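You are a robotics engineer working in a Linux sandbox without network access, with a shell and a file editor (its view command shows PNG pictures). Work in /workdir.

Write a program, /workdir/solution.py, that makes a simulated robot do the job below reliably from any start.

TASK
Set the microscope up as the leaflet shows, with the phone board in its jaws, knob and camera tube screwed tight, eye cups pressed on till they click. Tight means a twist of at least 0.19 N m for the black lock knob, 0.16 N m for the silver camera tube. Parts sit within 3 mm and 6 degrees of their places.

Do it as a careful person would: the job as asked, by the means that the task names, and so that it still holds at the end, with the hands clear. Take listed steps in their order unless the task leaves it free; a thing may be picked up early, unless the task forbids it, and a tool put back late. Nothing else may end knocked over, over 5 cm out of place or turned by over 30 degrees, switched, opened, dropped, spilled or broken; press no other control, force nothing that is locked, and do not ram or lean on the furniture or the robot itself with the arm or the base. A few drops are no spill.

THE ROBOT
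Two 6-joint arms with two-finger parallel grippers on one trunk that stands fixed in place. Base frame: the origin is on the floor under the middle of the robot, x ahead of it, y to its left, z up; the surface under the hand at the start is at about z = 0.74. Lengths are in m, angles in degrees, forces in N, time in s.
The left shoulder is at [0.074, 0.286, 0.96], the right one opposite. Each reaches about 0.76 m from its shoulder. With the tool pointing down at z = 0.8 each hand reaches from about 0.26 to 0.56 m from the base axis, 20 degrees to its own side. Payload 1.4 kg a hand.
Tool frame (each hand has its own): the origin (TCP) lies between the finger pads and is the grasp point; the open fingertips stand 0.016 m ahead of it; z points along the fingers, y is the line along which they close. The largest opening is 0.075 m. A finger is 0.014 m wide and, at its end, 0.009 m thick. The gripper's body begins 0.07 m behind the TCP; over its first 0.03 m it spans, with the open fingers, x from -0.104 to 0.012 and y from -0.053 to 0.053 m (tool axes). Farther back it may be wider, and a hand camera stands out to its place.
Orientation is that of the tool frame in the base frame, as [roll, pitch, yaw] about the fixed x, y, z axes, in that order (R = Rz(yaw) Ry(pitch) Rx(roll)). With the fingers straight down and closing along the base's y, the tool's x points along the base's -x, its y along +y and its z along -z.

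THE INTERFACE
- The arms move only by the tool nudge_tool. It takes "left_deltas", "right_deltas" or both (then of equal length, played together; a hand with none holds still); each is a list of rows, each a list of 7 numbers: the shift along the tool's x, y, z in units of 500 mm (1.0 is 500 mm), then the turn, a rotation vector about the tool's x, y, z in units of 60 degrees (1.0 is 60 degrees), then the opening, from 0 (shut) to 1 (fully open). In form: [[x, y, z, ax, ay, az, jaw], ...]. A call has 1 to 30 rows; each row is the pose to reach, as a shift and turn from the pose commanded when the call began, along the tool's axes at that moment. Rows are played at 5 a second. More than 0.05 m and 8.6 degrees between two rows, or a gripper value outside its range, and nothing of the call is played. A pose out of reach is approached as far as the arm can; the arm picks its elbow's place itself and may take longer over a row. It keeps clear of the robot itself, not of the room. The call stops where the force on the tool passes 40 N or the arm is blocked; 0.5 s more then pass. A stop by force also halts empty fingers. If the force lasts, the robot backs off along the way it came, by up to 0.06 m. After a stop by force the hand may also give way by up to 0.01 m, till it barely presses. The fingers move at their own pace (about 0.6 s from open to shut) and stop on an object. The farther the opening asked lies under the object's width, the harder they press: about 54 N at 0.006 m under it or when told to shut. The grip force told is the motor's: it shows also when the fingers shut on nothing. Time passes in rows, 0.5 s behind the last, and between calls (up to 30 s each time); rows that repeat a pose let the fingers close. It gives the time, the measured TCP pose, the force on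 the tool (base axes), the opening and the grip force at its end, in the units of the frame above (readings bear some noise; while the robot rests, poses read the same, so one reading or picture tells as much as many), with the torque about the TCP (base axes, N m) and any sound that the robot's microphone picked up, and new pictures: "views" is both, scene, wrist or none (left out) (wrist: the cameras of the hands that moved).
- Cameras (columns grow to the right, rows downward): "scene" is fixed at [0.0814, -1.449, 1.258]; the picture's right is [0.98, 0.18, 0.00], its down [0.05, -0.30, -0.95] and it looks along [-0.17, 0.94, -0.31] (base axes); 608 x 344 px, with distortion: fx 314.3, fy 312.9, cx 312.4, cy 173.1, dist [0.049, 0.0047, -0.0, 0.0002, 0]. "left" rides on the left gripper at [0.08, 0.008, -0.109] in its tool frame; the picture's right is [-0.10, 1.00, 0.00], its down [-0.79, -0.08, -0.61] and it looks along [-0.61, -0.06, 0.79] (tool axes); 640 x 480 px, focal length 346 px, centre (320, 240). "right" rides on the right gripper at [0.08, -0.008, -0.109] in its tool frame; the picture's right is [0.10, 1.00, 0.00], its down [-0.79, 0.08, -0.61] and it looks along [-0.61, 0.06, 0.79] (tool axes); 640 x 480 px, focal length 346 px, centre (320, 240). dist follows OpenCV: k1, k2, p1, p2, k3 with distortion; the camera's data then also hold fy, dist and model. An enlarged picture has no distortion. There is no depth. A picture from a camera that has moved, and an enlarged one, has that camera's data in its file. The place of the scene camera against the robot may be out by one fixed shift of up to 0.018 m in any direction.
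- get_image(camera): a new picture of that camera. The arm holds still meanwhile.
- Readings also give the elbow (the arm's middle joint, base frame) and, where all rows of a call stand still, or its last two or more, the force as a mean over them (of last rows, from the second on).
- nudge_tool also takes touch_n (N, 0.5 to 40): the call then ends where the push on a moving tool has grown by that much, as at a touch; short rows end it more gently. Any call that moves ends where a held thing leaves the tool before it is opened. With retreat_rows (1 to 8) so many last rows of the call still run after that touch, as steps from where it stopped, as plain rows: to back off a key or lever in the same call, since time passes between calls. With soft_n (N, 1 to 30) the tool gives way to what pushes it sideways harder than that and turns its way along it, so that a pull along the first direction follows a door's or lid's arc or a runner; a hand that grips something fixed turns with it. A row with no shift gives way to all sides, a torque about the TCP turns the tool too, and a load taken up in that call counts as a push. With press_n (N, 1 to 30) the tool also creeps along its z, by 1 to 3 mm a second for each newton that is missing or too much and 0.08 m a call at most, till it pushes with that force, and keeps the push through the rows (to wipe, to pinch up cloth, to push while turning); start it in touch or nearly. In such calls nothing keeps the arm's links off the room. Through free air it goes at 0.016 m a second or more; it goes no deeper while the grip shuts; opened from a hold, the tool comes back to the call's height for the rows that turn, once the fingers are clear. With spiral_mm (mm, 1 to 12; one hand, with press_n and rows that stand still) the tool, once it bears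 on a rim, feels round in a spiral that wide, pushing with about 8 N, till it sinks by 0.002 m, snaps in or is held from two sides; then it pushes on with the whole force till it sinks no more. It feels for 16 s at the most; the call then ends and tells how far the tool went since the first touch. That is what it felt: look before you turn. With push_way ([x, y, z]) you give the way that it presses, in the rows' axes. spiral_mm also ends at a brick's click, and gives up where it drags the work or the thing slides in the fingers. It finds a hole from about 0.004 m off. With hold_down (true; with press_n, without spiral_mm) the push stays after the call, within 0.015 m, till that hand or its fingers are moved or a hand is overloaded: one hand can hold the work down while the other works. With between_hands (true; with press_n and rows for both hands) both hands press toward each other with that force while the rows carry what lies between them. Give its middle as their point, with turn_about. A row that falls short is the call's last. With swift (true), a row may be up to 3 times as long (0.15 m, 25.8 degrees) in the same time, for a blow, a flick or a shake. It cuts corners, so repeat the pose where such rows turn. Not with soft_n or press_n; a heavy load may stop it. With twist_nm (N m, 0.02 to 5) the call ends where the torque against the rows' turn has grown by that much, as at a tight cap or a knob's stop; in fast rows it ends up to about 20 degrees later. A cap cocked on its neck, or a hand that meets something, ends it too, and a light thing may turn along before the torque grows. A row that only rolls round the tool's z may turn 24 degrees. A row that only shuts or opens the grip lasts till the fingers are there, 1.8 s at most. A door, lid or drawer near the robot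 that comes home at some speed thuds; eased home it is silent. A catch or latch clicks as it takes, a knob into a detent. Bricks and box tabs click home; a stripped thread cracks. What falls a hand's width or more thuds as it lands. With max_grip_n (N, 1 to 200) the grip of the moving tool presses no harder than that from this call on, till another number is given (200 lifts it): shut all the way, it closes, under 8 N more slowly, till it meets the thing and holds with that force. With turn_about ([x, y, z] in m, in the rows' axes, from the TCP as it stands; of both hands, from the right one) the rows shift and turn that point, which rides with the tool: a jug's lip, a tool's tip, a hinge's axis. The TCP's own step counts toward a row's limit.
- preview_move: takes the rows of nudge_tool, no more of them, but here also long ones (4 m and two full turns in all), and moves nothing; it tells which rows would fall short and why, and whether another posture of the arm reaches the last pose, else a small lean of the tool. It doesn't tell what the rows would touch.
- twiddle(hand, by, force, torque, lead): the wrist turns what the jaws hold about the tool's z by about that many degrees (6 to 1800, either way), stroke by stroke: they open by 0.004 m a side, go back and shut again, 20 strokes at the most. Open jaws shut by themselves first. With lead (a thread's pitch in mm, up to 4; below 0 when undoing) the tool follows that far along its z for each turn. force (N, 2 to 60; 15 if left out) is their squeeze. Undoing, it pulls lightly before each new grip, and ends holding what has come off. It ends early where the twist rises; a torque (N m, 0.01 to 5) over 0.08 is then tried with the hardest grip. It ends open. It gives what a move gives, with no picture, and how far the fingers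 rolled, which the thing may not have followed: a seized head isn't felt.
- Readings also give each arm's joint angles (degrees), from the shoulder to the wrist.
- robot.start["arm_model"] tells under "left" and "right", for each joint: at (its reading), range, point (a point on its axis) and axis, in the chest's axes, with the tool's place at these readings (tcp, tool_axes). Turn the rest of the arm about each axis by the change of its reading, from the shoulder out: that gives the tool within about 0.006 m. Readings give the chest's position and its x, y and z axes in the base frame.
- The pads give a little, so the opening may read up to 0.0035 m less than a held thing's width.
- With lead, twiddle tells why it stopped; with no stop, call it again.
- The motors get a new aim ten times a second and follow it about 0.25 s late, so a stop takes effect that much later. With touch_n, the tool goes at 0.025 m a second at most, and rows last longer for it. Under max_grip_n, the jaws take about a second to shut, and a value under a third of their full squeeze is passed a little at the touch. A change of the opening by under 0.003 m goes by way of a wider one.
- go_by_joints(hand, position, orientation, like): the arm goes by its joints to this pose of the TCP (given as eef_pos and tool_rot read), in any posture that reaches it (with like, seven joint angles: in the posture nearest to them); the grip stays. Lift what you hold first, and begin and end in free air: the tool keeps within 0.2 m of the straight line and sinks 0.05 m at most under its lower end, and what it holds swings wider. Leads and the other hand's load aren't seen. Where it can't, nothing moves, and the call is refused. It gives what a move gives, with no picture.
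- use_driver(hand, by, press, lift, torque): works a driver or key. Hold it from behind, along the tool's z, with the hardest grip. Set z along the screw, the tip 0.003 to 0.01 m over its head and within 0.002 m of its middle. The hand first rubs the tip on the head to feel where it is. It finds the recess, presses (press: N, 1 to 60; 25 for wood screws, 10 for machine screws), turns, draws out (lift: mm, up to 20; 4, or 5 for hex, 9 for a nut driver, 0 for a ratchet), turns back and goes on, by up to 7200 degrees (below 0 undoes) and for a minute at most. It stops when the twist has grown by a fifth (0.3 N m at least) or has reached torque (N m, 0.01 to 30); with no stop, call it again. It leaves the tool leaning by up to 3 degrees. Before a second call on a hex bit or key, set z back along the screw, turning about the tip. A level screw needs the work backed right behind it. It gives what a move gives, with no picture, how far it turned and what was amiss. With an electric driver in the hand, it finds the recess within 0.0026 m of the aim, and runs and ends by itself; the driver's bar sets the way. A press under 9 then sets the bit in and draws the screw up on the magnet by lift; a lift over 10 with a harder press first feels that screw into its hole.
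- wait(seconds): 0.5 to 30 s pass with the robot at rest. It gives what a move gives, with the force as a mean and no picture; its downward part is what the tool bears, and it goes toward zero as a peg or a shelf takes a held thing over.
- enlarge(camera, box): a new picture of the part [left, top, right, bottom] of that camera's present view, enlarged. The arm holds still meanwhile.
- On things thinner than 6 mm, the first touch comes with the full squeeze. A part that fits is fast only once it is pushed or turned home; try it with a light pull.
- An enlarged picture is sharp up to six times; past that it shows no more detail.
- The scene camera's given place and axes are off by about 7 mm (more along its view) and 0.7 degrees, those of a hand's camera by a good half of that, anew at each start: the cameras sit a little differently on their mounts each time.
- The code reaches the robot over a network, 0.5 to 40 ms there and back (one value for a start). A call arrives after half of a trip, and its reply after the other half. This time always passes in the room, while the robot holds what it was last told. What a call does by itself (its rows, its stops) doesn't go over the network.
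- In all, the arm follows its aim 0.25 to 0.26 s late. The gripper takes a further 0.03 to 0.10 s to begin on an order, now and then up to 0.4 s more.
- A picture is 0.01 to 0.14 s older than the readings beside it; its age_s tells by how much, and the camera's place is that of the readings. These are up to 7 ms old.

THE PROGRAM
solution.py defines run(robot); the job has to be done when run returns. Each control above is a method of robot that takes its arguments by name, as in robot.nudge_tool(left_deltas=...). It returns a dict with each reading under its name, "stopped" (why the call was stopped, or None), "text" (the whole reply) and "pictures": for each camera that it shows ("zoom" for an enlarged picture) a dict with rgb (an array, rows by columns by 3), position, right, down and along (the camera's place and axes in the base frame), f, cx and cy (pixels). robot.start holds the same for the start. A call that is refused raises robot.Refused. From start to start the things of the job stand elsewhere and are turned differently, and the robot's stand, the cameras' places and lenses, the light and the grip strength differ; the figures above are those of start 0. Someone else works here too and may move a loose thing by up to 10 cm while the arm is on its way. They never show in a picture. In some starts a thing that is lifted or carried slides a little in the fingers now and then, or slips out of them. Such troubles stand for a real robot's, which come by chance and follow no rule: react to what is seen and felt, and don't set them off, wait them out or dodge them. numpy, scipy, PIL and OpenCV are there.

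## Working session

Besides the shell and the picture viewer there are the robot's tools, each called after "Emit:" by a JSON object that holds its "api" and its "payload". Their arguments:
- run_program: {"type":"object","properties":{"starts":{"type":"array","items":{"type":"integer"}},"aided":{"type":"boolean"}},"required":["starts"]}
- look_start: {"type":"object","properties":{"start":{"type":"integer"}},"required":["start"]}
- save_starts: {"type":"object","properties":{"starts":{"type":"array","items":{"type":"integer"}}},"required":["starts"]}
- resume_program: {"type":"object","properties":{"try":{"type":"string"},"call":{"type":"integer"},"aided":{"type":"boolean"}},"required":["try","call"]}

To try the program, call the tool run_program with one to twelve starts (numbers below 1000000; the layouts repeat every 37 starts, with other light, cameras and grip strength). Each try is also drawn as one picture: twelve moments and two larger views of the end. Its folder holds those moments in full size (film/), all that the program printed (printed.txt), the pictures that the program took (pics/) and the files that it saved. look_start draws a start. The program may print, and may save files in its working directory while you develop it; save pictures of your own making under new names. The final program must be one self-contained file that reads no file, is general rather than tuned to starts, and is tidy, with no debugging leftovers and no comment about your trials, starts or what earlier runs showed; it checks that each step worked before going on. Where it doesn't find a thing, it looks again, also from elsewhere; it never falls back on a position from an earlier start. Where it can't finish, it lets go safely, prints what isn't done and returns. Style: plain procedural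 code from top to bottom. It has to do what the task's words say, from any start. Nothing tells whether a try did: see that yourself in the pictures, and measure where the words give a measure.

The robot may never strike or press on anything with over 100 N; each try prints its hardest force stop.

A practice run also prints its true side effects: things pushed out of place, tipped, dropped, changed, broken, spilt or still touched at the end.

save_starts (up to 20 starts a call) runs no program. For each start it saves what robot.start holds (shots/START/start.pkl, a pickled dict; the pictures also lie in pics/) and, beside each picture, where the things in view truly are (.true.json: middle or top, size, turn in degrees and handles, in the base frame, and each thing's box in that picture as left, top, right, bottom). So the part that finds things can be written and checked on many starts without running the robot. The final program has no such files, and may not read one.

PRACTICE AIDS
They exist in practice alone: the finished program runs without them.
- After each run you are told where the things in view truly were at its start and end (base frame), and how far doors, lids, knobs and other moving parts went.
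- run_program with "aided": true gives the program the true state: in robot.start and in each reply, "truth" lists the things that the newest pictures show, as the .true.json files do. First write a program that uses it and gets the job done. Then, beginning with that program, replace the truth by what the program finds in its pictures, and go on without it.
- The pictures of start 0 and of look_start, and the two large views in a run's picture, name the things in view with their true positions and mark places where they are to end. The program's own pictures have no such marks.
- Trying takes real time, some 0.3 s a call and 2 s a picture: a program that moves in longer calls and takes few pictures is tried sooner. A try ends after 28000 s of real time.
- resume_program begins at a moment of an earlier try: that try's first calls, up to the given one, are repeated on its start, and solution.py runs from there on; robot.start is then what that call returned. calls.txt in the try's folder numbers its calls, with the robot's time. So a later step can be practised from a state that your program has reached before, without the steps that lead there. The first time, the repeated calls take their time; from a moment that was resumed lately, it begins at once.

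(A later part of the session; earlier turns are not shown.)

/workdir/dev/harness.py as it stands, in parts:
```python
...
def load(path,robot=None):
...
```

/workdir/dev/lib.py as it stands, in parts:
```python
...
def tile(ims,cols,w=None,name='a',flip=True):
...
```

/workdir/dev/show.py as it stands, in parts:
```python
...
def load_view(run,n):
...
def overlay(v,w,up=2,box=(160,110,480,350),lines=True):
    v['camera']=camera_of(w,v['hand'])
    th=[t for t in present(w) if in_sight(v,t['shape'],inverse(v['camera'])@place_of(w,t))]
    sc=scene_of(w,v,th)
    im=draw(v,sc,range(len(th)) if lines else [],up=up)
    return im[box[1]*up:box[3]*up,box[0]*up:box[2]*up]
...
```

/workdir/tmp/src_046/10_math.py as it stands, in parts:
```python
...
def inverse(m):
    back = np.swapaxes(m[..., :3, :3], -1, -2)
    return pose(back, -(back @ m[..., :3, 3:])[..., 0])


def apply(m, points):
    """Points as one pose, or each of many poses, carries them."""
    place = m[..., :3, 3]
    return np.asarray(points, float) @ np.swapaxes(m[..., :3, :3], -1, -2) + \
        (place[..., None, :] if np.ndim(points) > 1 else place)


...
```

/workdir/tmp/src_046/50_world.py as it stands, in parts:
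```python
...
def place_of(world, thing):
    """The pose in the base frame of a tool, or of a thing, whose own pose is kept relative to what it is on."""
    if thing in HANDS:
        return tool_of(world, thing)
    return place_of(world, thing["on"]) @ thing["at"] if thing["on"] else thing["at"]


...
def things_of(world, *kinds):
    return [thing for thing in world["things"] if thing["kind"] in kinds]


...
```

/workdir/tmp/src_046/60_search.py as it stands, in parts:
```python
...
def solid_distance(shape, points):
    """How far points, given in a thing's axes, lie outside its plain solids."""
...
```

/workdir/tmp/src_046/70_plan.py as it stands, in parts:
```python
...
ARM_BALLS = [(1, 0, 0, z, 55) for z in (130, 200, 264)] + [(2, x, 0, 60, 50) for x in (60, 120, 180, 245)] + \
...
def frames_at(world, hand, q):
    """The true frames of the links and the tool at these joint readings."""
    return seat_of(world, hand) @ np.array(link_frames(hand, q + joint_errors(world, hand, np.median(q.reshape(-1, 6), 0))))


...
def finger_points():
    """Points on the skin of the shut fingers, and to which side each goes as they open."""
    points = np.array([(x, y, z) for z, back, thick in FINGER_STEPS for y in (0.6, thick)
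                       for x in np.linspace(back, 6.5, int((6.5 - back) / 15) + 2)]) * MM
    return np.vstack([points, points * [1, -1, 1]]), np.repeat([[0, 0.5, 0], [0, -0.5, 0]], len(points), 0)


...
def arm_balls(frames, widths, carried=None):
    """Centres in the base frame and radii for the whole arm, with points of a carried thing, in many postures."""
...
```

View /workdir/tmp/a.png

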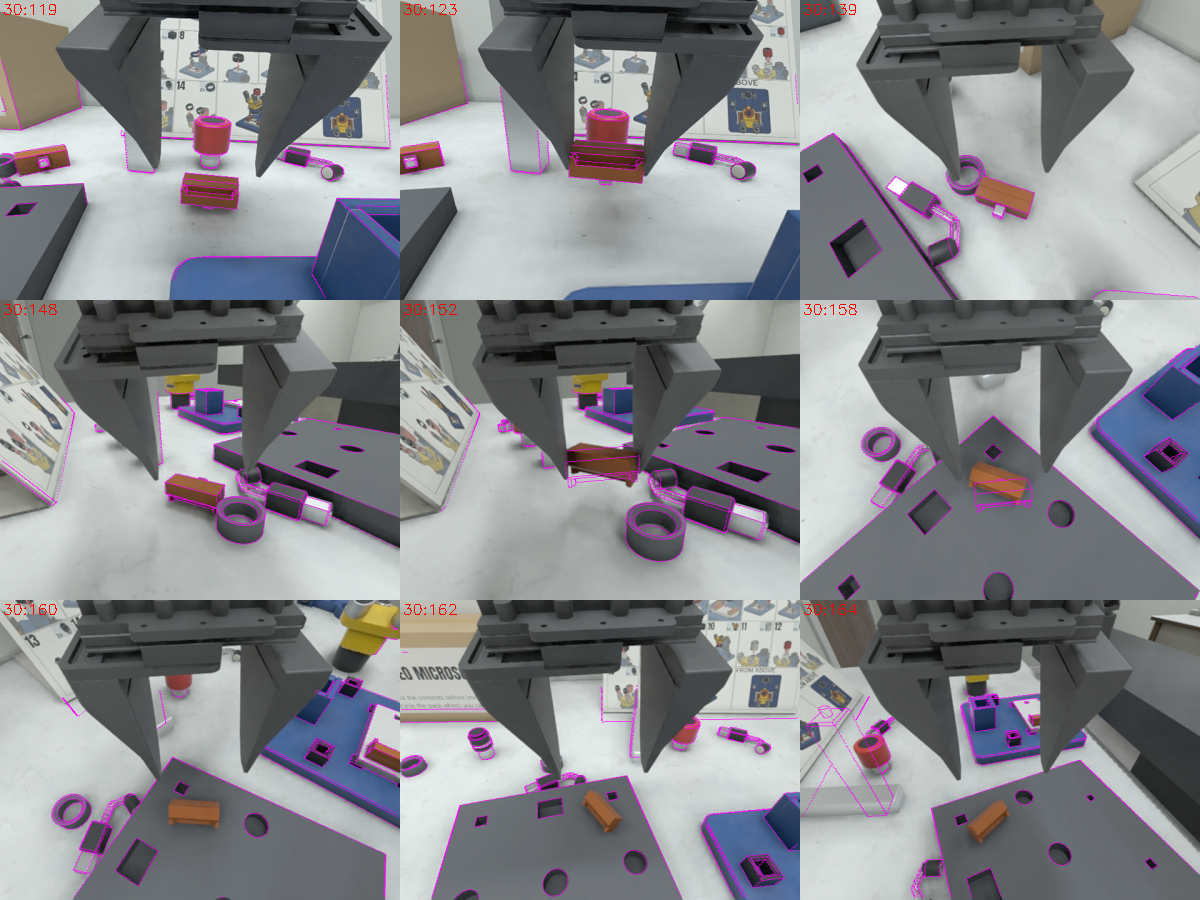

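```bash
cd /workdir && cat src/70_plan.py | sed -n 1,215p; cat dev/rec.py; python dev/rec.py 046_start30 134 158 | cut -c1-250
```

```text
# ----------------------------------------------------------------------------------------------
# Planning: room for the arm, ways through the air, grasps, and stops on the way to change the grip
# ----------------------------------------------------------------------------------------------

OPENING = 0.075
PARK = np.array([-62.0, -38.0, 135.0, 22.0, 90.0, 0.0])
TRUNK = [block(132, 422, 0, 852, "black"), drum(42, 835, 1700, "black", mm(-30))] + \
    [drum(57, 835, 1015, "black", mm(48, y)) for y in (300, -300)]
# Rows of balls (x, y, z, radius, the finger that it goes with) round the left hand, which the robot keeps off its trunk.
GUARD_BALLS = np.vstack([np.linspace((110, -9, -123, 28, 0), (108, 26, -124, 28, 0), 3)] + [
    np.linspace(*ends, 4) * [1, side, 1, 1, side] for side in (1, -1) for ends in (
        ((-65, 10, -86, 81, 0), (-31, 11, -77, 81, 0)), ((-67, 37, -117, 54, 0), (-20, 36, -117, 54, 0)),
        ((-9, 1, 22, 37, 1), (7, 27, -62, 37, 1)), ((-87, 19, -53, 48, 1), (-1, 14, -24, 48, 1)))])
# Balls (link, x, y, z, radius) that enclose the arm, the gripper's body and the camera.
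ARM_BALLS = [(1, 0, 0, z, 55) for z in (130, 200, 264)] + [(2, x, 0, 60, 50) for x in (60, 120, 180, 245)] + \
    [(4, 0, 0, z, 42) for z in (0, 35)] + [(6, -44, 0, z, 40) for z in (-130, -105)] + \
    [(6, x, y, -82, 24) for x in (-84, -58, -32, -7) for y in (-38, -13, 13, 38)] + \
    [(6, x, y, -66, 6) for x in (-101, 9) for y in (-54, 54)] + [(6, 80, 0, -114, 28), (6, 50, 0, -122, 20), (6, 20, 0, -125, 20)]
# The room that a finger takes up: at each z of the tool, how far back along x it reaches and how thick it is.
FINGER_STEPS = ((16.3, -7, 7), (10, -7, 8), (4.6, -36, 9), (-4, -36, 9), (-13.3, -51, 15), (-23, -51, 16), (-33.7, -74, 21), (-48, -88, 22), (-60, -88, 22))
# Where the fingers may close on a thing: a pose between them whose y is the line of closing, the width and a price.
ACROSS = turn("z", 90)
GRIPS = {
    "plate": [(mm(z=8), 56, 0)],
    "jaw": [(mm(-3, 0, 19), 46, 0), (mm(3, 0, 20), 46, 0.4), (mm(z=15.5) @ ACROSS, 20, 0.2), (mm(-3, 0, 23) @ ACROSS, 14, 0.6)],
    "board": [(mm(-2, 0, 1.5), 36, 0), (mm(-5, 0, 4), 35.5, 7)],
    "lamp": [(mm(z=z) @ line, 18, 0) for z in (38, 29) for line in (mm(), ACROSS)] + [(LAMP_HEAD @ mm(z=-7), 16, 0.8)],
    "column": [(mm(z=z) @ line, width, price) for z, price in ((122, 0), (85, 0.2)) for line, width in ((mm(), 24), (ACROSS, 30))],
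    "sleeve": [(mm(z=36), 40, 0), (mm(z=36) @ ACROSS, 46, 0)],
    "arm": [(mm(z=38), 40.2, 0)] + [(mm(0, y, 11) @ ACROSS, 30, price) for y, price in ((-33, 0.3), (-38, 0.3), (-49, 1.5), (-58, 3))],
    "knob": [(mm(z=13), 36.6, 0)],
    "body": [(mm(0, y, z) @ ACROSS, 56, 0.025 * y) for y, z in ((0, 72), (10, 72), (22, 72), (29, 76))],
    "tube": [(mm(z=21), 33.8, 0)],
    "camera": [(mm(z=41), 42, 0)],
    "eyepiece": [(mm(z=38), 30, 0)],
    "cup": [(mm(z=11), 34, 0)],
}
BACK_OFF = 0.045
NEVER = 1e3
# A way to have a thing at a station: with which hand and grasp, whether that is the present hold, and if its room is checked.
LINK = np.dtype([("stop", "i4"), ("hand", "i4"), ("grasp", "i4"), ("tool", "f4", (4, 4)), ("width", "f4"), ("opening", "f4"),
                 ("price", float), ("held", bool), ("skewed", bool), ("sure", bool)])


def reading_for(world, hand, tools):
    """The joint readings at which the tool truly has these poses."""
    q = joints_for(hand, inverse(seat_of(world, hand)) @ tools)
    return q - joint_errors(world, hand, np.median(q.reshape(-1, 6), 0))


def frames_at(world, hand, q):
    """The true frames of the links and the tool at these joint readings."""
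    return seat_of(world, hand) @ np.array(link_frames(hand, q + joint_errors(world, hand, np.median(q.reshape(-1, 6), 0))))


def held_by(world, hand):
    return next((thing for thing in world["things"] if thing["on"] == hand), None)


def loose_width(width):
    return np.minimum(width + 0.016, OPENING)


@functools.cache
def finger_points():
    """Points on the skin of the shut fingers, and to which side each goes as they open."""
    points = np.array([(x, y, z) for z, back, thick in FINGER_STEPS for y in (0.6, thick)
                       for x in np.linspace(back, 6.5, int((6.5 - back) / 15) + 2)]) * MM
    return np.vstack([points, points * [1, -1, 1]]), np.repeat([[0, 0.5, 0], [0, -0.5, 0]], len(points), 0)


def hand_balls(widths):
    """Centres in the tool's frame and radii of all that moves with the tool, at each of these openings."""
    points, sides = finger_points()
    balls = np.array([b[1:] for b in ARM_BALLS if b[0] == 6]) * MM
    centres = np.vstack([points, balls[:, :3]]) + np.reshape(widths, (-1, 1, 1)) * np.vstack([sides, 0 * balls[:, :3]])
    return centres, np.r_[np.clip(-0.06 * points[:, 2], 0, 0.003), balls[:, 3] + 0.003]


def arm_balls(frames, widths, carried=None):
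    """Centres in the base frame and radii for the whole arm, with points of a carried thing, in many postures."""
    centres, radii = hand_balls(widths)
    links = [b for b in ARM_BALLS if b[0] < 6]
    parts = [apply(frames[b[0]], np.array([b[1:4]]) * MM) for b in links] + [apply(frames[6], centres)]
    radii = np.r_[[b[4] * MM + 0.005 for b in links], radii]
    if carried is not None:
        parts.append(apply(frames[6], carried))
        radii = np.r_[radii, np.zeros(len(carried))]
    return np.concatenate(parts, 1), radii


def trunk_room(hand, q, widths):
    """How far the hand keeps out of the zone round the trunk that the robot does not let it enter."""
    tools = forward(hand, q)
    room, some = np.full(len(q), 0.1), np.flatnonzero(tools[:, 0, 3] < 0.4)
    centres = GUARD_BALLS[:, :3] * MM + np.broadcast_to(widths, len(q))[some, None, None] * np.outer(GUARD_BALLS[:, 4], [0, 0.5, 0])
    distances = solid_distance({"solids": [piece["solid"] for piece in TRUNK]}, apply(tools[some], centres * [1, SIDE[hand], 1]))
    room[some] = (distances - GUARD_BALLS[:, 3] * MM).min(1, initial=0.1)
    return room


def rooms_at(world, hand, q, widths, without=None, carried=None, far=0.04, other_at=PARK):
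    """How far, in each of many postures, the arm keeps from the things, from the lowest height allowed and from the trunk."""
    centres, radii = arm_balls(frames_at(world, hand, q), widths, carried)
    spots, sizes = centres.reshape(-1, 3), np.tile(radii, len(q))
    room = np.full(len(spots), far)
    low, high = np.float32(spots.T - sizes - far), np.float32(spots.T + sizes + far)

    def within(points, margin=0.0):
        (x0, y0, _), (x1, y1, z1) = np.float32(points.min(0) - margin), np.float32(points.max(0) + margin)
        return np.flatnonzero((low[2] < z1) & (high[0] > x0) & (low[0] < x1) & (high[1] > y0) & (low[1] < y1))

    others, other_radii = arm_balls(frames_at(world, HANDS[hand == "left"], other_at[None]), OPENING)
    near = within(others[0], 0.11)
    for centre, size in zip(others[0, other_radii > 0.03], other_radii[other_radii > 0.03]) if len(near) else ():
        room[near] = np.minimum(room[near], norm(spots[near] - centre) - sizes[near] - size - 0.05)
    for thing in present(world):
        if thing is not without and thing["on"] not in HANDS:
            at, shape = place_of(world, thing), thing["shape"]
            near = within(apply(at, shape["corners"]))
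            if len(near):
                room[near] = np.minimum(room[near], solid_distance(shape, apply(inverse(at), spots[near])) - sizes[near])
    trunk = trunk_room(hand, q, widths)
    return np.c_[room.reshape(len(q), -1).min(1), (centres[..., 2] - radii).min(1) - world["floor"], np.where(trunk > 0, 3 * trunk, trunk)]


def room_at(*where, **options):
    return rooms_at(*where, **options).min(1)


def carried_points(world, hand):
    thing = held_by(world, hand)
    return thing and apply(thing["at"], thing["shape"]["skin"][:150])


def rows_between(hand, a, b, step=0.03, angle=6.5):
    """Postures on the straight line in joint space from one posture to another, a row's length apart."""
    tools = forward(hand, np.linspace(a, b, 13))
    steps = inverse(tools[:-1]) @ tools[1:]
    count = 12 * max(norm(steps[:, :3, 3]).max() / step, angle_of(steps).max() / angle)
    return np.linspace(a, b, int(count) + 2)[1:]


def find_route(world, hand, goal):
    """Rows from the present posture to the goal by way of two raised postures, with as much room as can be had."""
    start, width, carried = world[hand]["read"], world[hand]["width"], carried_points(world, hand)
    width = max(width, world[hand]["jaw"] * OPENING)
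    room_for = functools.partial(rooms_at, world, hand, widths=width, carried=carried, other_at=world[HANDS[hand == "left"]]["read"])
    ends = room_for(np.array([start, goal]))
    tips = forward(hand, np.array([start, goal]))[:, :3, 3]

    def leg(a, b):
        if np.abs(a - b).max() < 0.01:
            return 0.0
        q = rows_between(hand, a, b, 0.012, 4)
        gone = norm(forward(hand, q)[:, None, :3, 3] - tips)
        room = room_for(q)
        wanted = np.minimum((ends - 0.002 + 0.25 * gone[..., None]).min(1), 0.035)
        return len(q) + 4e3 * max((wanted - room).max(), 0) + NEVER * (room < np.minimum(wanted, 0.008) - 0.003).any()

    usual = np.array([(0, -up, fold, up - fold, 0, 0) for up, fold in
                      ((0, 0), (5, 0), (12, 0), (25, 0), (40, 15), (65, 30), (0, -15), (-10, -40))])
    varied = np.random.default_rng(0).normal([0, -8, -18, 10, 0, 0], [12, 14, 18, 20, 15, 25], (32, 6))
    best = (NEVER, None)
    for lifts in (usual, np.vstack([usual, varied])):
        outs, ins = (np.clip(q + lifts, np.minimum(JOINT_LOW + 4, q), np.maximum(JOINT_HIGH - 4, q)) for q in (start, goal))
        firsts, lasts = [leg(start, q) for q in outs], [leg(q, goal) for q in ins]
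        for least, i, j in sorted((firsts[i] + lasts[j], i, j) for i in range(len(lifts)) for j in range(len(lifts)))[:150]:
            if least + len(rows_between(hand, outs[i], ins[j], 0.012, 4)) < best[0]:
                best = min(best, (least + leg(outs[i], ins[j]), [start, outs[i], ins[j], goal]), key=lambda pair: pair[0])
        if best[1]:
            return np.vstack([goal[None][:0]] + [rows_between(hand, a, b) for a, b in zip(best[1], best[1][1:]) if np.abs(a - b).max() > 0.01])
    return None


def own_room(shape, tools, openings, backs):
    """How far the hand keeps from a thing at tool poses in the thing's frame, and so far back from them."""
    centres, radii = hand_balls(openings)
    radii[:len(finger_points()[0])] = 0
    return np.min([(solid_distance(shape, apply(tools @ shift(z=-back), centres)) - radii).min(1) for back in backs], 0)


@functools.cache
def grasps_of(kind):
    """Tool poses in a thing's frame at which the hand can hold it, with their widths and prices."""
    tools, widths, prices = [], [], []
    for grip, width, price in GRIPS[kind]:
        for flip in (0, 180)[:1 + (KINDS[kind][1] == 1)]:
            for short, extra in ((0, 0), (5, 0.15), (9, 0.4), (11.5, 0.7), (13.5, 1.2)):
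                tools.append(grip @ turn("z", flip) @ turn("y", np.arange(0, 360, 7.5)) @ mm(z=-short))
                widths += [width * MM] * 48
                prices += [price + extra] * 48
    tools, widths, prices = np.concatenate(tools), np.array(widths), np.array(prices)
    room = own_room(shape_of(kind), tools, loose_width(widths), (0, 0.015, 0.03))
    free = (own_room(shape_of(kind), tools, widths, [0]) > 0) & (room > 0.0035)
    return tools[free], widths[free], (prices + np.maximum(1.4 - 200 * room, 0))[free]


def station(at, host=None, travel=0.0, way=UP, toll=0.0, twist=0):
    """A place to leave a thing: its pose, what it goes into, how deep, the way out, a price, and a turn due there."""
    return {"at": at, "host": host, "travel": travel, "way": way, "toll": toll, "twist": twist}


def posture_price(world, hand, tools, mass, least_slack):
    """A price for tool poses by how near they bring the arm to its limits and how far they lean under this load."""
    q = reading_for(world, hand, tools)
    slack = slack_of(q)
    price = 3 / np.maximum(slack, 0.5) + 0.6 * (1 + tools[..., 2, 2]) + 0.012 * np.maximum(55 - q[..., 2], 0)
    strain = mass * norm(tools[..., :2, 2])
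    price += 10 * strain ** 2 + NEVER * (strain > 0.46)
    for failed in world[hand]["failures"]:
        price += 5 * np.exp(-(norm(q - failed) / 12) ** 2) + np.exp(-(norm(q - failed) / 40) ** 2)
    return np.where(slack > least_slack, price, NEVER)
"""rec.py RUN from to : aims and readings"""
import sys; sys.path.insert(0,'/workdir/dev')
from harness import *
for r in pickle.load(open(f'runs/{sys.argv[1]}/rec.pkl','rb')):
    if int(sys.argv[2])<=r[0]<=int(sys.argv[3]): print(r[0],r[1][0],len(r[2]),'aim',f1(r[2][-1]),'| read',f1(r[3]),'| F',f1(r[5]),'T',f2(r[6]),f1(r[7],1e3))
135 r 29 aim -62.0 -37.7 134.9 21.4 90.0 0.0 | read -61.6 -38.2 135.8 22.1 89.7 -0.4 | F -1.5 2.7 -1.1 T 0.04 0.03 0.06 56.9
138 l 32 aim 17.9 63.0 49.9 64.4 84.1 79.8 | read 17.8 61.6 51.5 64.8 84.4 79.2 | F -6.6 1.9 0.0 T 0.04 0.05 -0.03 58.2
139 l 2 aim 17.9 63.0 49.9 64.4 84.1 79.8 | read 17.8 61.7 51.3 64.7 84.4 79.3 | F -6.7 2.1 1.4 T 0.06 -0.02 -0.05 58.2
140 l 15 aim 18.8 66.6 55.7 56.8 84.6 81.0 | read 18.3 64.6 54.4 58.7 84.0 80.2 | F -1.3 1.4 4.4 T 0.08 0.11 -0.05 58.2
141 l 2 aim 18.3 66.6 55.7 56.7 84.0 80.2 | read 18.3 64.7 54.7 58.6 82.8 80.2 | F 3.4 -1.6 5.6 T 0.20 0.20 0.00 58.2
142 l 4 aim 18.3 66.6 55.7 56.7 84.7 81.0 | read 18.2 64.6 54.9 58.5 82.9 80.4 | F -1.1 -0.4 6.1 T 0.12 0.18 -0.02 58.2
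143 l 4 aim 18.8 66.6 54.8 56.7 84.7 80.4 | read 18.4 64.7 54.7 58.6 83.1 80.4 | F -5.1 2.5 5.3 T 0.07 0.13 -0.04 58.2
144 l 4 aim 18.4 66.6 55.7 56.7 84.7 80.4 | read 18.4 64.8 54.5 58.7 83.1 80.4 | F -0.4 0.2 6.2 T 0.13 0.13 0.01 57.9
145 l 11 aim 17.4 60.3 48.5 67.6 83.1 79.2 | read 17.7 61.6 50.3 66.1 82.8 79.8 | F -1.0 -0.3 -3.3 T -0.02 -0.04 0.05 57.9
147 l 32 aim 16.8 66.9 44.9 71.3 59.2 -97.5 | read 17.1 65.9 45.3 72.6 59.8 -97.0 | F -7.7 1.9 0.4 T 0.04 0.03 0.05 59.7
148 l 2 aim 16.8 66.9 44.9 71.3 59.2 -97.5 | read 17.1 66.1 44.8 72.6 59.8 -97.0 | F -8.8 2.2 1.4 T 0.05 0.04 0.02 59.7
149 l 16 aim 20.0 67.7 53.8 60.0 58.0 -91.5 | read 19.6 66.1 53.3 60.7 58.4 -92.1 | F 1.1 0.1 4.2 T -0.01 -0.05 -0.02 59.7
150 l 4 aim 20.0 67.7 53.8 60.0 58.0 -91.5 | read 19.6 66.0 53.7 60.3 58.4 -92.0 | F -6.3 2.6 3.2 T 0.04 -0.02 -0.03 46.3
151 l 10 aim 19.6 61.7 50.5 65.9 58.3 -92.0 | read 19.5 63.7 51.3 65.2 58.4 -92.1 | F 0.3 -0.3 -2.0 T -0.09 -0.04 0.00 46.3
152 l 2 aim 19.6 61.7 50.5 65.9 58.3 -92.0 | read 19.5 63.7 51.2 65.5 58.4 -92.1 | F -0.2 0.4 -2.8 T -0.01 -0.05 -0.01 46.3
153 l 24 aim 37.6 60.7 56.7 75.1 88.8 7.4 | read 37.6 59.6 57.5 75.7 88.2 6.9 | F -3.7 4.4 0.2 T -0.03 0.06 -0.01 46.3
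154 l 2 aim 37.6 60.7 56.7 75.1 88.8 7.4 | read 37.6 59.8 57.3 75.6 88.2 6.9 | F -3.6 4.7 0.3 T 0.04 0.06 0.02 46.3
155 l 14 aim 38.0 64.2 60.1 69.6 89.5 7.9 | read 37.7 61.2 58.9 70.5 89.1 7.3 | F 1.0 0.2 7.6 T -0.03 -0.06 -0.05 46.3
156 l 4 aim 37.7 61.0 58.7 70.5 89.1 7.3 | read 37.6 61.9 58.7 70.3 89.2 7.3 | F 1.7 -2.1 -1.0 T 0.02 0.02 0.02 56.2
157 l 9 aim 37.1 64.1 46.0 82.2 89.2 6.5 | read 37.3 63.0 46.7 81.5 89.2 7.0 | F -7.7 5.6 -0.2 T -0.01 -0.03 0.06 56.2
158 l 2 aim 37.1 64.1 46.0 82.2 89.2 6.5 | read 37.3 63.0 46.5 81.8 89.2 6.9 | F -6.8 4.5 0.6 T 0.01 -0.05 0.05 56.2
```

```bash
cd /workdir && cat > tmp/q30.py <<'E'
import sys; sys.path.insert(0,'/workdir/dev')
from show import *
run='046_start30'
rec=pickle.load(open(f'runs/{run}/rec.pkl','rb'))
v,w=load_view(run,'152')
col=things_of(w,'column')[0]
print(place_of(w,col)[:3,3])
names=[f'L{b[0]}:{b[1:4]}' for b in ARM_BALLS if b[0]<6]+[f'finger{k}' for k in range(len(finger_points()[0]))]+[f'H:{b[1:4]}' for b in ARM_BALLS if b[0]==6]
for r in rec:
    if 134<=r[0]<=164 and r[1]=='left':
        q=np.array(r[2])
        c,rad=arm_balls(frames_at(w,'left',q),0.058)
        d=solid_distance(col['shape'],apply(inverse(place_of(w,col)),c))-rad
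        k=d.min(1).argmin()
        print(r[0],len(q),'min',round(d.min()*1e3,1),'row',k,names[d[k].argmin()],np.round(d.min(1)*1e3).astype(int))
print(pickle.load(open(f'runs/{run}/truth.pkl','rb')) and '')
E
python tmp/q30.py; cat src/80_move.py
```

```text
[ 0.5153 -0.0183  0.7392]
138 32 min 34.2 row 31 H:(80, 0, -114) [506 509 513 516 502 487 472 458 443 429 413 389 366 342 318 294 271 249 228 209 193 170 148 126 107  92  82  80  78  58  42  34]
139 2 min 32.6 row 0 H:(80, 0, -114) [33 33]
140 15 min 15.9 row 14 H:(80, 0, -114) [50 68 68 31 27 22 20 19 18 17 16 16 16 16 16]
141 2 min 18.3 row 1 H:(80, 0, -114) [18 18]
142 4 min 17.0 row 1 H:(80, 0, -114) [17 17 17 17]
143 4 min 14.2 row 1 H:(80, 0, -114) [15 14 14 14]
144 4 min 17.8 row 0 H:(80, 0, -114) [18 18 18 18]
145 11 min 16.8 row 0 H:(80, 0, -114) [17 18 24 28 33 37 42 48 53 56 59]
147 32 min 49.3 row 31 H:(-101, 54, -66) [52 60 62 61 60 61 63 67 71 74 75 74 70 67 64 62 62 63 65 68 72 76 78 82 80 78 74 70 68 57 51 49]
148 2 min 49.4 row 0 H:(-101, 54, -66) [49 49]
149 16 min 20.7 row 15 H:(-101, 54, -66) [56 63 71 71 45 43 40 38 35 33 31 28 26 24 22 21]
150 4 min 20.7 row 0 H:(-101, 54, -66) [21 21 21 21]
151 10 min 22.7 row 0 H:(-101, 54, -66) [23 25 26 27 28 30 32 32 33 34]
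152 2 min 34.0 row 0 finger66 [34 34]
153 24 min 22.7 row 23 H:(-84, 13, -82) [33 37 43 49 47 46 46 44 43 43 45 48 51 55 61 66 73 81 89 52 35 24 23 23]
154 2 min 22.4 row 0 H:(-84, 13, -82) [22 22]
155 14 min -1.1 row 13 L4:(0, 0, 35) [19 18 18 19 16 12 10  8  7  5  4  2  0 -1]
156 4 min 15.8 row 0 L4:(0, 0, 35) [16 16 16 16]
157 9 min 8.1 row 8 H:(-84, 13, -82) [14 12 11 14 13 11  9  9  8]
158 2 min 8.1 row 0 H:(-84, 13, -82) [8 8]
159 6 min 12.2 row 0 H:(-84, 13, -82) [12 17 23 33 41 45]
160 2 min 45.1 row 0 finger66 [45 45]
161 11 min 46.7 row 0 finger66 [ 47  55  68  80  91 103 109 115 119 122 123]
162 2 min 123.8 row 0 finger141 [124 124]
163 18 min 102.8 row 13 finger51 [119 120 123 125 128 126 122 117 113 109 107 105 103 103 103 105 106 107]
164 2 min 106.4 row 0 finger29 [106 106]
{}


# ----------------------------------------------------------------------------------------------
# Moving: rows are worked out in joint space, with the joints' friction and sag made up for
# ----------------------------------------------------------------------------------------------

SOFTNESS = np.array([0.75, 0.75, 0.75, 5.2, 5.4, 5.7])  # degrees that each joint yields to a N m
SAG = np.array([0, 0.14, 0.14, 0, 0, 0])  # degrees that the empty arm hangs below its aim


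class Trouble(Exception):
    """A step did not go as it should."""


def hear(world, reply):
    world["clicked"] |= any(sound in str(reply.get("heard")) for sound in ("snap", "click"))
    world["clock"] = reply["clock"]
    for hand in HANDS:
        note_joints(world, hand, joints_for(hand, tool_read(reply, hand)))
        world[hand].update(width=reply[hand + "_width"], torque=np.array(reply[hand + "_wrist_torque"]))
    return reply


def sag_of(world, hand, q):
    """By how many degrees the arm's weight and the load in the hand pull the joints down."""
    return SAG + SOFTNESS * (weight_torques(hand, q, world[hand]["load"]) - weight_torques(hand, q)) + world[hand]["droop"]


def lag_of(world, hand, q):
    """By how many degrees the joints trail their aims; their friction grows with the weight that they bear."""
    torques = np.abs(weight_torques(hand, q, world[hand]["load"]))
    return world[hand]["lag"] + np.array([0, 0.09, 0.1, 0, 0, 0]) * torques


def play(world, hand, aims, **options):
    """Sends the arm through these joint aims, one to a row; gives the last reply."""
    arm = world[hand]
    aims = np.vstack([arm["aim"], np.clip(np.vstack([*aims]), JOINT_LOW - [40, 0, 20, 0, 12, 0], JOINT_HIGH + [40, 0, 0, 0, 12, 0])])
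    steps = inverse(forward(hand, aims[:-1])) @ forward(hand, aims[1:])
    pieces = np.int32(np.maximum(norm(steps[:, :3, 3]) / 0.046, angle_of(steps) / 8.2)) + 1
    aims = np.vstack([np.linspace(a, b, n + 1)[1:] for a, b, n in zip(aims, aims[1:], pieces)])
    while len(aims):
        steps = inverse(forward(hand, arm["aim"])) @ forward(hand, aims[:30])
        count = max(1, int(np.cumprod(angle_of(steps) < 150).sum()))
        rows = np.c_[steps[:, :3, 3] / 0.5, Rotation.from_matrix(steps[:, :3, :3]).as_rotvec(degrees=True) / 60,
                     np.full(len(steps), arm["jaw"])]
        reply = hear(world, world["robot"].nudge_tool(**{hand + "_deltas": rows[:count].tolist()}, **options))
        if reply["stopped"] or "out of reach" in reply["text"]:
            for each in HANDS:
                world[each].update(aim=world[each]["read"] - sag_of(world, each, world[each]["read"]), adrift=True)
            if thing := held_by(world, hand):
                still_held(world, thing)
            break
        arm["aim"], aims = aims[count - 1], aims[count:]
    return reply


def jump(world, hand, q):
    """An absolute move to a posture near by. It sets the arm's aim anew, which is not known after a stop."""
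    arm = world[hand]
    aim = q - sag_of(world, hand, q)
    tool = forward(hand, aim)
    try:
        hear(world, world["robot"].go_by_joints(
            hand=hand, position=tool[:3, 3].tolist(), like=np.insert(aim, 2, 0).tolist(),
            orientation=Rotation.from_matrix(tool[:3, :3]).as_euler("xyz", degrees=True).tolist()))
        arm.update(aim=aim, adrift=False)
    except world["robot"].Refused:
        pass


def set_jaws(world, hand, width, **options):
    """Shuts the fingers, or opens them to a width; as they open, the arm stops pushing."""
    arm = world[hand]
    arm["jaw"] = float(np.clip(width / OPENING, 0, 1))
    return play(world, hand, [arm["read"] - sag_of(world, hand, arm["read"]) if width else arm["aim"]] * 4, **options)


def travel(world, hand, goal):
    """Goes through free air to a posture, once the other arm is out of the way."""
    arm, other = world[hand], HANDS[hand == "left"]
    if goal is not PARK and np.abs(world[other]["read"] - PARK).max() > 5:
        travel(world, other, PARK)
        world[other]["adrift"] = True
    for attempt in range(3):
        rows = find_route(world, hand, goal)
        if rows is None:
            break
        if arm["adrift"] and len(rows):
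            skipped = min(3 * attempt, len(rows) - 1)
            jump(world, hand, rows[skipped] if skipped else arm["read"])
            rows = rows[skipped:]
        rows = np.vstack([arm["read"], rows])
        if len(rows) > 3:
            rows = np.vstack([rows[0], 0.65 * rows[0] + 0.35 * rows[1], rows[1:-1], 0.35 * rows[-2] + 0.65 * rows[-1], rows[-1]])
        ahead = np.diff(rows, axis=0)
        aims = rows[1:] + lag_of(world, hand, goal) * np.clip(ahead / 0.1, -1, 1) * 0.7 - [sag_of(world, hand, q) for q in rows[1:]]
        if len(aims):
            play(world, hand, aims)
        if not arm["adrift"]:
            learn_droop(arm, goal, 1)
            if np.abs(arm["read"] - goal).max() < 3:
                return
        arm["adrift"] = True
    arm["failures"].append(goal)
    raise Trouble("the arm found no free way")


def run_up(lag, aim, way):
    """Rows that back the joints off and bring them to their aim at a steady pace, which friction upsets least."""
    pace = np.array([0.2, 0.5, 0.5, 0.5, 0.5, 0.5])
    return [aim - way * back for back in [2 * lag + 3.2 * pace] * 2 + [2 * pace, pace, 0]]


def learn_lag(arm, goal, way):
    """After a move through free air: joints that fell short of their goal trail more than was thought."""
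    if arm["load"][0] < 0.15:
        arm["lag"] = np.clip(arm["lag"] + 0.1 * np.clip(way * (goal - arm["read"]), -0.5, 0.5), LAG - 0.2, LAG + 0.3)
    learn_droop(arm, goal, np.abs(way))


def learn_droop(arm, goal, moved):
    """With a heavy load, what these joints missed their goal by is mostly its doing."""
    mass = arm["load"][0]
    arm["droop"] = np.clip(arm["droop"] + min(mass, 0.5) * moved * (arm["read"] - goal), -4 * mass, 4 * mass)


def leaning_readings(world, hand, tools):
    """The joint readings for tool poses; where the wrist cannot bend far enough, the tool leans about its tip."""
    for _ in range(12):
        q = reading_for(world, hand, tools)
        excess = np.maximum(q[:, 3] - JOINT_HIGH[3] + 1, 0)
        if excess.max() < 0.3:
            break
        axis = link_frames(hand, q[-1])[3][:3, 1]
        tools = pose(turn(axis, -0.3 * np.minimum(excess, 10))[:, :3, :3] @ tools[:, :3, :3], tools[:, :3, 3])
    return q


def follow(world, hand, tools, from_afar=False, torques=0, **options):
    """Takes the tool truly through these poses, a row to each after the first; the joints may bear torques meanwhile."""
    arm, q = world[hand], leaning_readings(world, hand, tools)
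    ways = np.sign(np.diff(q, axis=0)) * (np.ptp(q, axis=0) > 0.12)
    sag, lag = sag_of(world, hand, q[-1]) - SOFTNESS * torques, lag_of(world, hand, q[-1])
    lead = [q[0] + ways[0] * lag - sag]
    if from_afar:
        ways = np.where(ways == 0, 1, ways)
        lead = run_up(lag, q[0] + ways[0] * lag - sag, ways[0])
    lead = [] if "twist_nm" in options else list(rows_between(hand, arm["aim"], lead[0], 0.02, 5)) + lead[1:]
    reply = play(world, hand, lead + list(q[1:] + ways * lag - sag), **options)
    if from_afar and not arm["load"][0] and not arm["adrift"]:
        learn_lag(arm, q[-1], ways[-1])
    return reply


def glide(world, hand, start, end, pace=0.006, from_afar=False, **options):
    """A straight move of the tool at so many metres a row, which slows down at its end."""
    twist = to_twist(inverse(start) @ end)
    step = 1 / max(norm(twist[:3]) / pace, np.degrees(norm(twist[3:])) / 3, 1)
    slow = min(step, 0.55 / (np.ptp(reading_for(world, hand, np.array([start, end])), axis=0).max() + 1e-6))
    parts = np.r_[np.linspace(0, 1 - 2 * slow, int(1 / step) + 2), 1 - slow, 1] if slow < 0.25 else np.linspace(0, 1, int(1 / slow) + 2)
    return follow(world, hand, np.array([start @ from_twist(twist * part) for part in parts]), from_afar, **options)


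def trim(world, hand, tool, jolts):
    """Moves the joints that are off for this pose, with jolts of so many degrees; gives larger jolts for those that stick."""
    arm, before = world[hand], world[hand]["read"]
    off = reading_for(world, hand, tool) - before
    way = np.sign(off) * (np.abs(off) > 0.2)
    aim = before + way * (np.abs(off) + lag_of(world, hand, before)) - sag_of(world, hand, before)
    play(world, hand, [aim - 0.6 * off] + [aim + way * jolts] * 2 * bool(np.any(jolts)) + [aim])
    return (jolts + 0.35) * (way != 0) * (np.abs(arm["read"] - before) < 0.3 * np.abs(off))


def torques_for(hand, q, point, force):
    """The joints' torques with which the hand puts a force (N) on a point."""
    return np.r_[force, np.cross(point, force)] @ joint_motions(hand, q)[0]


def press(world, hand, touching, point, force):
    """From this posture, in which the tool or its load touches something, presses on a point with a force (N)."""
    torques = torques_for(hand, touching, point, force)
    aim = touching + SOFTNESS * torques + np.clip(torques / 0.3, -1, 1) * lag_of(world, hand, touching)
    play(world, hand, np.linspace(world[hand]["aim"], aim - sag_of(world, hand, touching), 4)[1:])


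def withdraw(world, hand, way, pace=0.008):
    """A straight move from where the tool stands by this shift in the base frame."""
    tool = tool_of(world, hand)
    return glide(world, hand, tool, pose(None, way) @ tool, pace)


def line_up(world, hand, tool, corners, way, play_left):
    """Sets the other joints so that the shoulder alone will bring these points of the tool to their places.

    Gives the shoulder's reading for that and by how much the points will then miss across the way."""
    arm = world[hand]
    goal = reading_for(world, hand, tool)
    points = apply(tool, corners)
    motions = np.radians(joint_motions(hand, goal)[0])
    slopes = motions[:3] + np.cross(motions[3:].T, points[:, None]).transpose(0, 2, 1)
    centre = slopes.mean(0)
    sides = np.where(np.linalg.solve(motions, np.r_[-way, 0, 0, 0]) < 0, -1.0, 1.0)
    for attempt in range(6):
        off = arm["read"] - goal
        off[1] = 0
        off[1] = -(way @ centre @ off) / (way @ centre[:, 1])
        misses = slopes @ off
        miss = norm(misses - np.outer(misses @ way, way)).max()
        allowed = play_left * (1 + attempt / 6)
        if (miss < allowed and np.abs(off[3:]).max() < 0.8) or attempt == 5:
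            return goal[1] + off[1], miss
        swing = norm(np.moveaxis(slopes - centre, 2, 0)).max(1) * np.abs(off)
        redo = np.r_[[False] * 3, ((swing > 0.5 * allowed) | (np.abs(off) > 0.6))[3:]]
        wrist = off[3:] * ~redo[3:]
        wanted = goal + np.r_[-np.linalg.solve(centre[:, :3], centre[:, 3:] @ wrist), wrist]
        redo[[0, 2]] = np.abs(arm["read"] - wanted)[[0, 2]] * norm(centre.T)[[0, 2]] > 0.35 * allowed
        redo[0] |= not redo.any()
        lag = lag_of(world, hand, goal)
        aim = np.where(redo, wanted + sides * lag, arm["read"]) - sag_of(world, hand, goal)
        play(world, hand, run_up(lag, aim, sides * redo))
        learn_lag(arm, wanted, sides * redo)


def take_view(world, hand):
    arm = world[hand]
    reply = play(world, hand, [arm["aim"]] * 2, views="wrist")
    return dict(make_view(reply["pictures"][hand], camera_of(world, hand)), hand=hand, width=arm["width"], q=arm["read"])


def view_from(world, hand, postures):
    """A list with a picture from the first of these postures that the arm gets to; it is empty if there is none."""
    if len(postures):
        postures = postures[room_at(world, hand, postures, world[hand]["width"], carried=carried_points(world, hand)) > 0.03]
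    for q in postures[:2]:
        try:
            travel(world, hand, q)
            return [take_view(world, hand)]
        except Trouble:
            continue
    return []


def view_of(world, hand, target, *wish):
    return view_from(world, hand, viewpoints(world, hand, target, *wish))
```

```bash
cd /workdir && cat > tmp/z.py <<'E'
import sys; sys.path.insert(0,'/workdir/dev')
from show import *
run='046_start30'
ims=[]
for n,box in (('139',(340,240,640,480)),('148',(80,100,380,340)),('152',(80,100,380,340)),('154',(160,40,460,280)),('158',(160,40,460,280)),('160',(60,40,360,280))):
    v,w=load_view(run,n)
    ims.append((n,overlay(v,w,2,box,True)))
tile(ims,3,420)
E
python tmp/z.py
```

```text
(no output)
```

View /workdir/tmp/a.png

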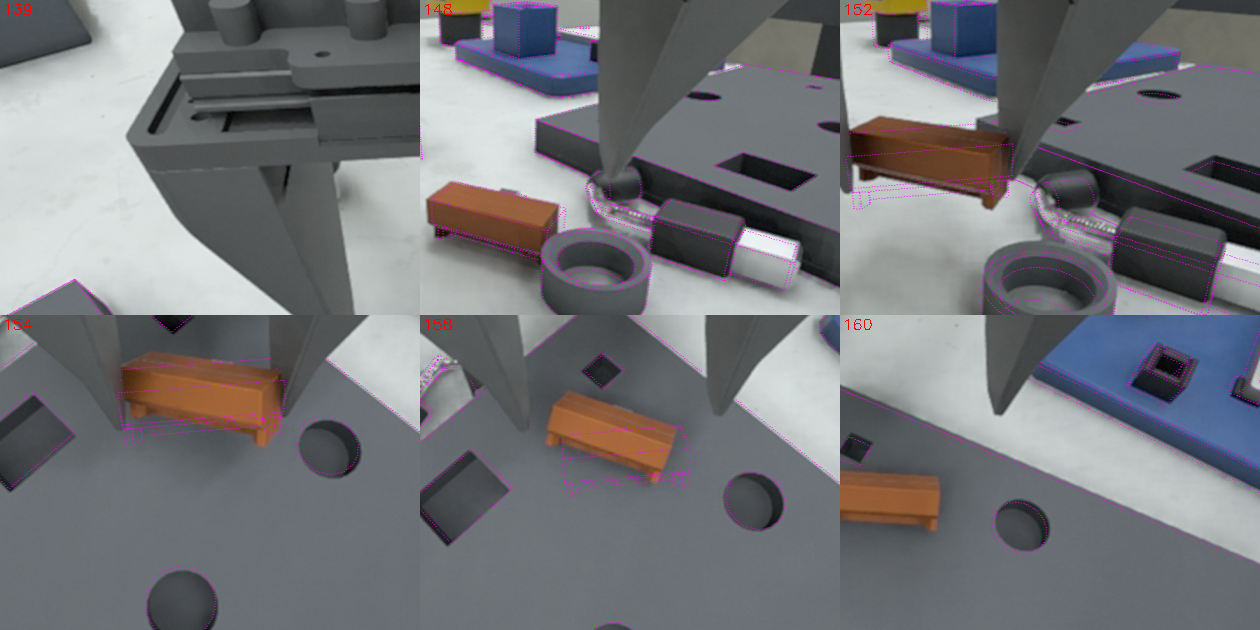

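```bash
cd /workdir && cat > tmp/z.py <<'E'
import sys; sys.path.insert(0,'/workdir/dev')
from show import *
run='046_start30'
ims=[]
for n,box in (('139',(0,0,300,240)),('148',(300,160,600,400)),('152',(300,160,600,400)),('154',(160,240,460,480)),('158',(160,240,460,480)),('160',(260,200,560,440))):
    v,w=load_view(run,n)
    ims.append((n,overlay(v,w,2,box,True)))
tile(ims,3,420)
E
python tmp/z.py
```

```text
(no output)
```

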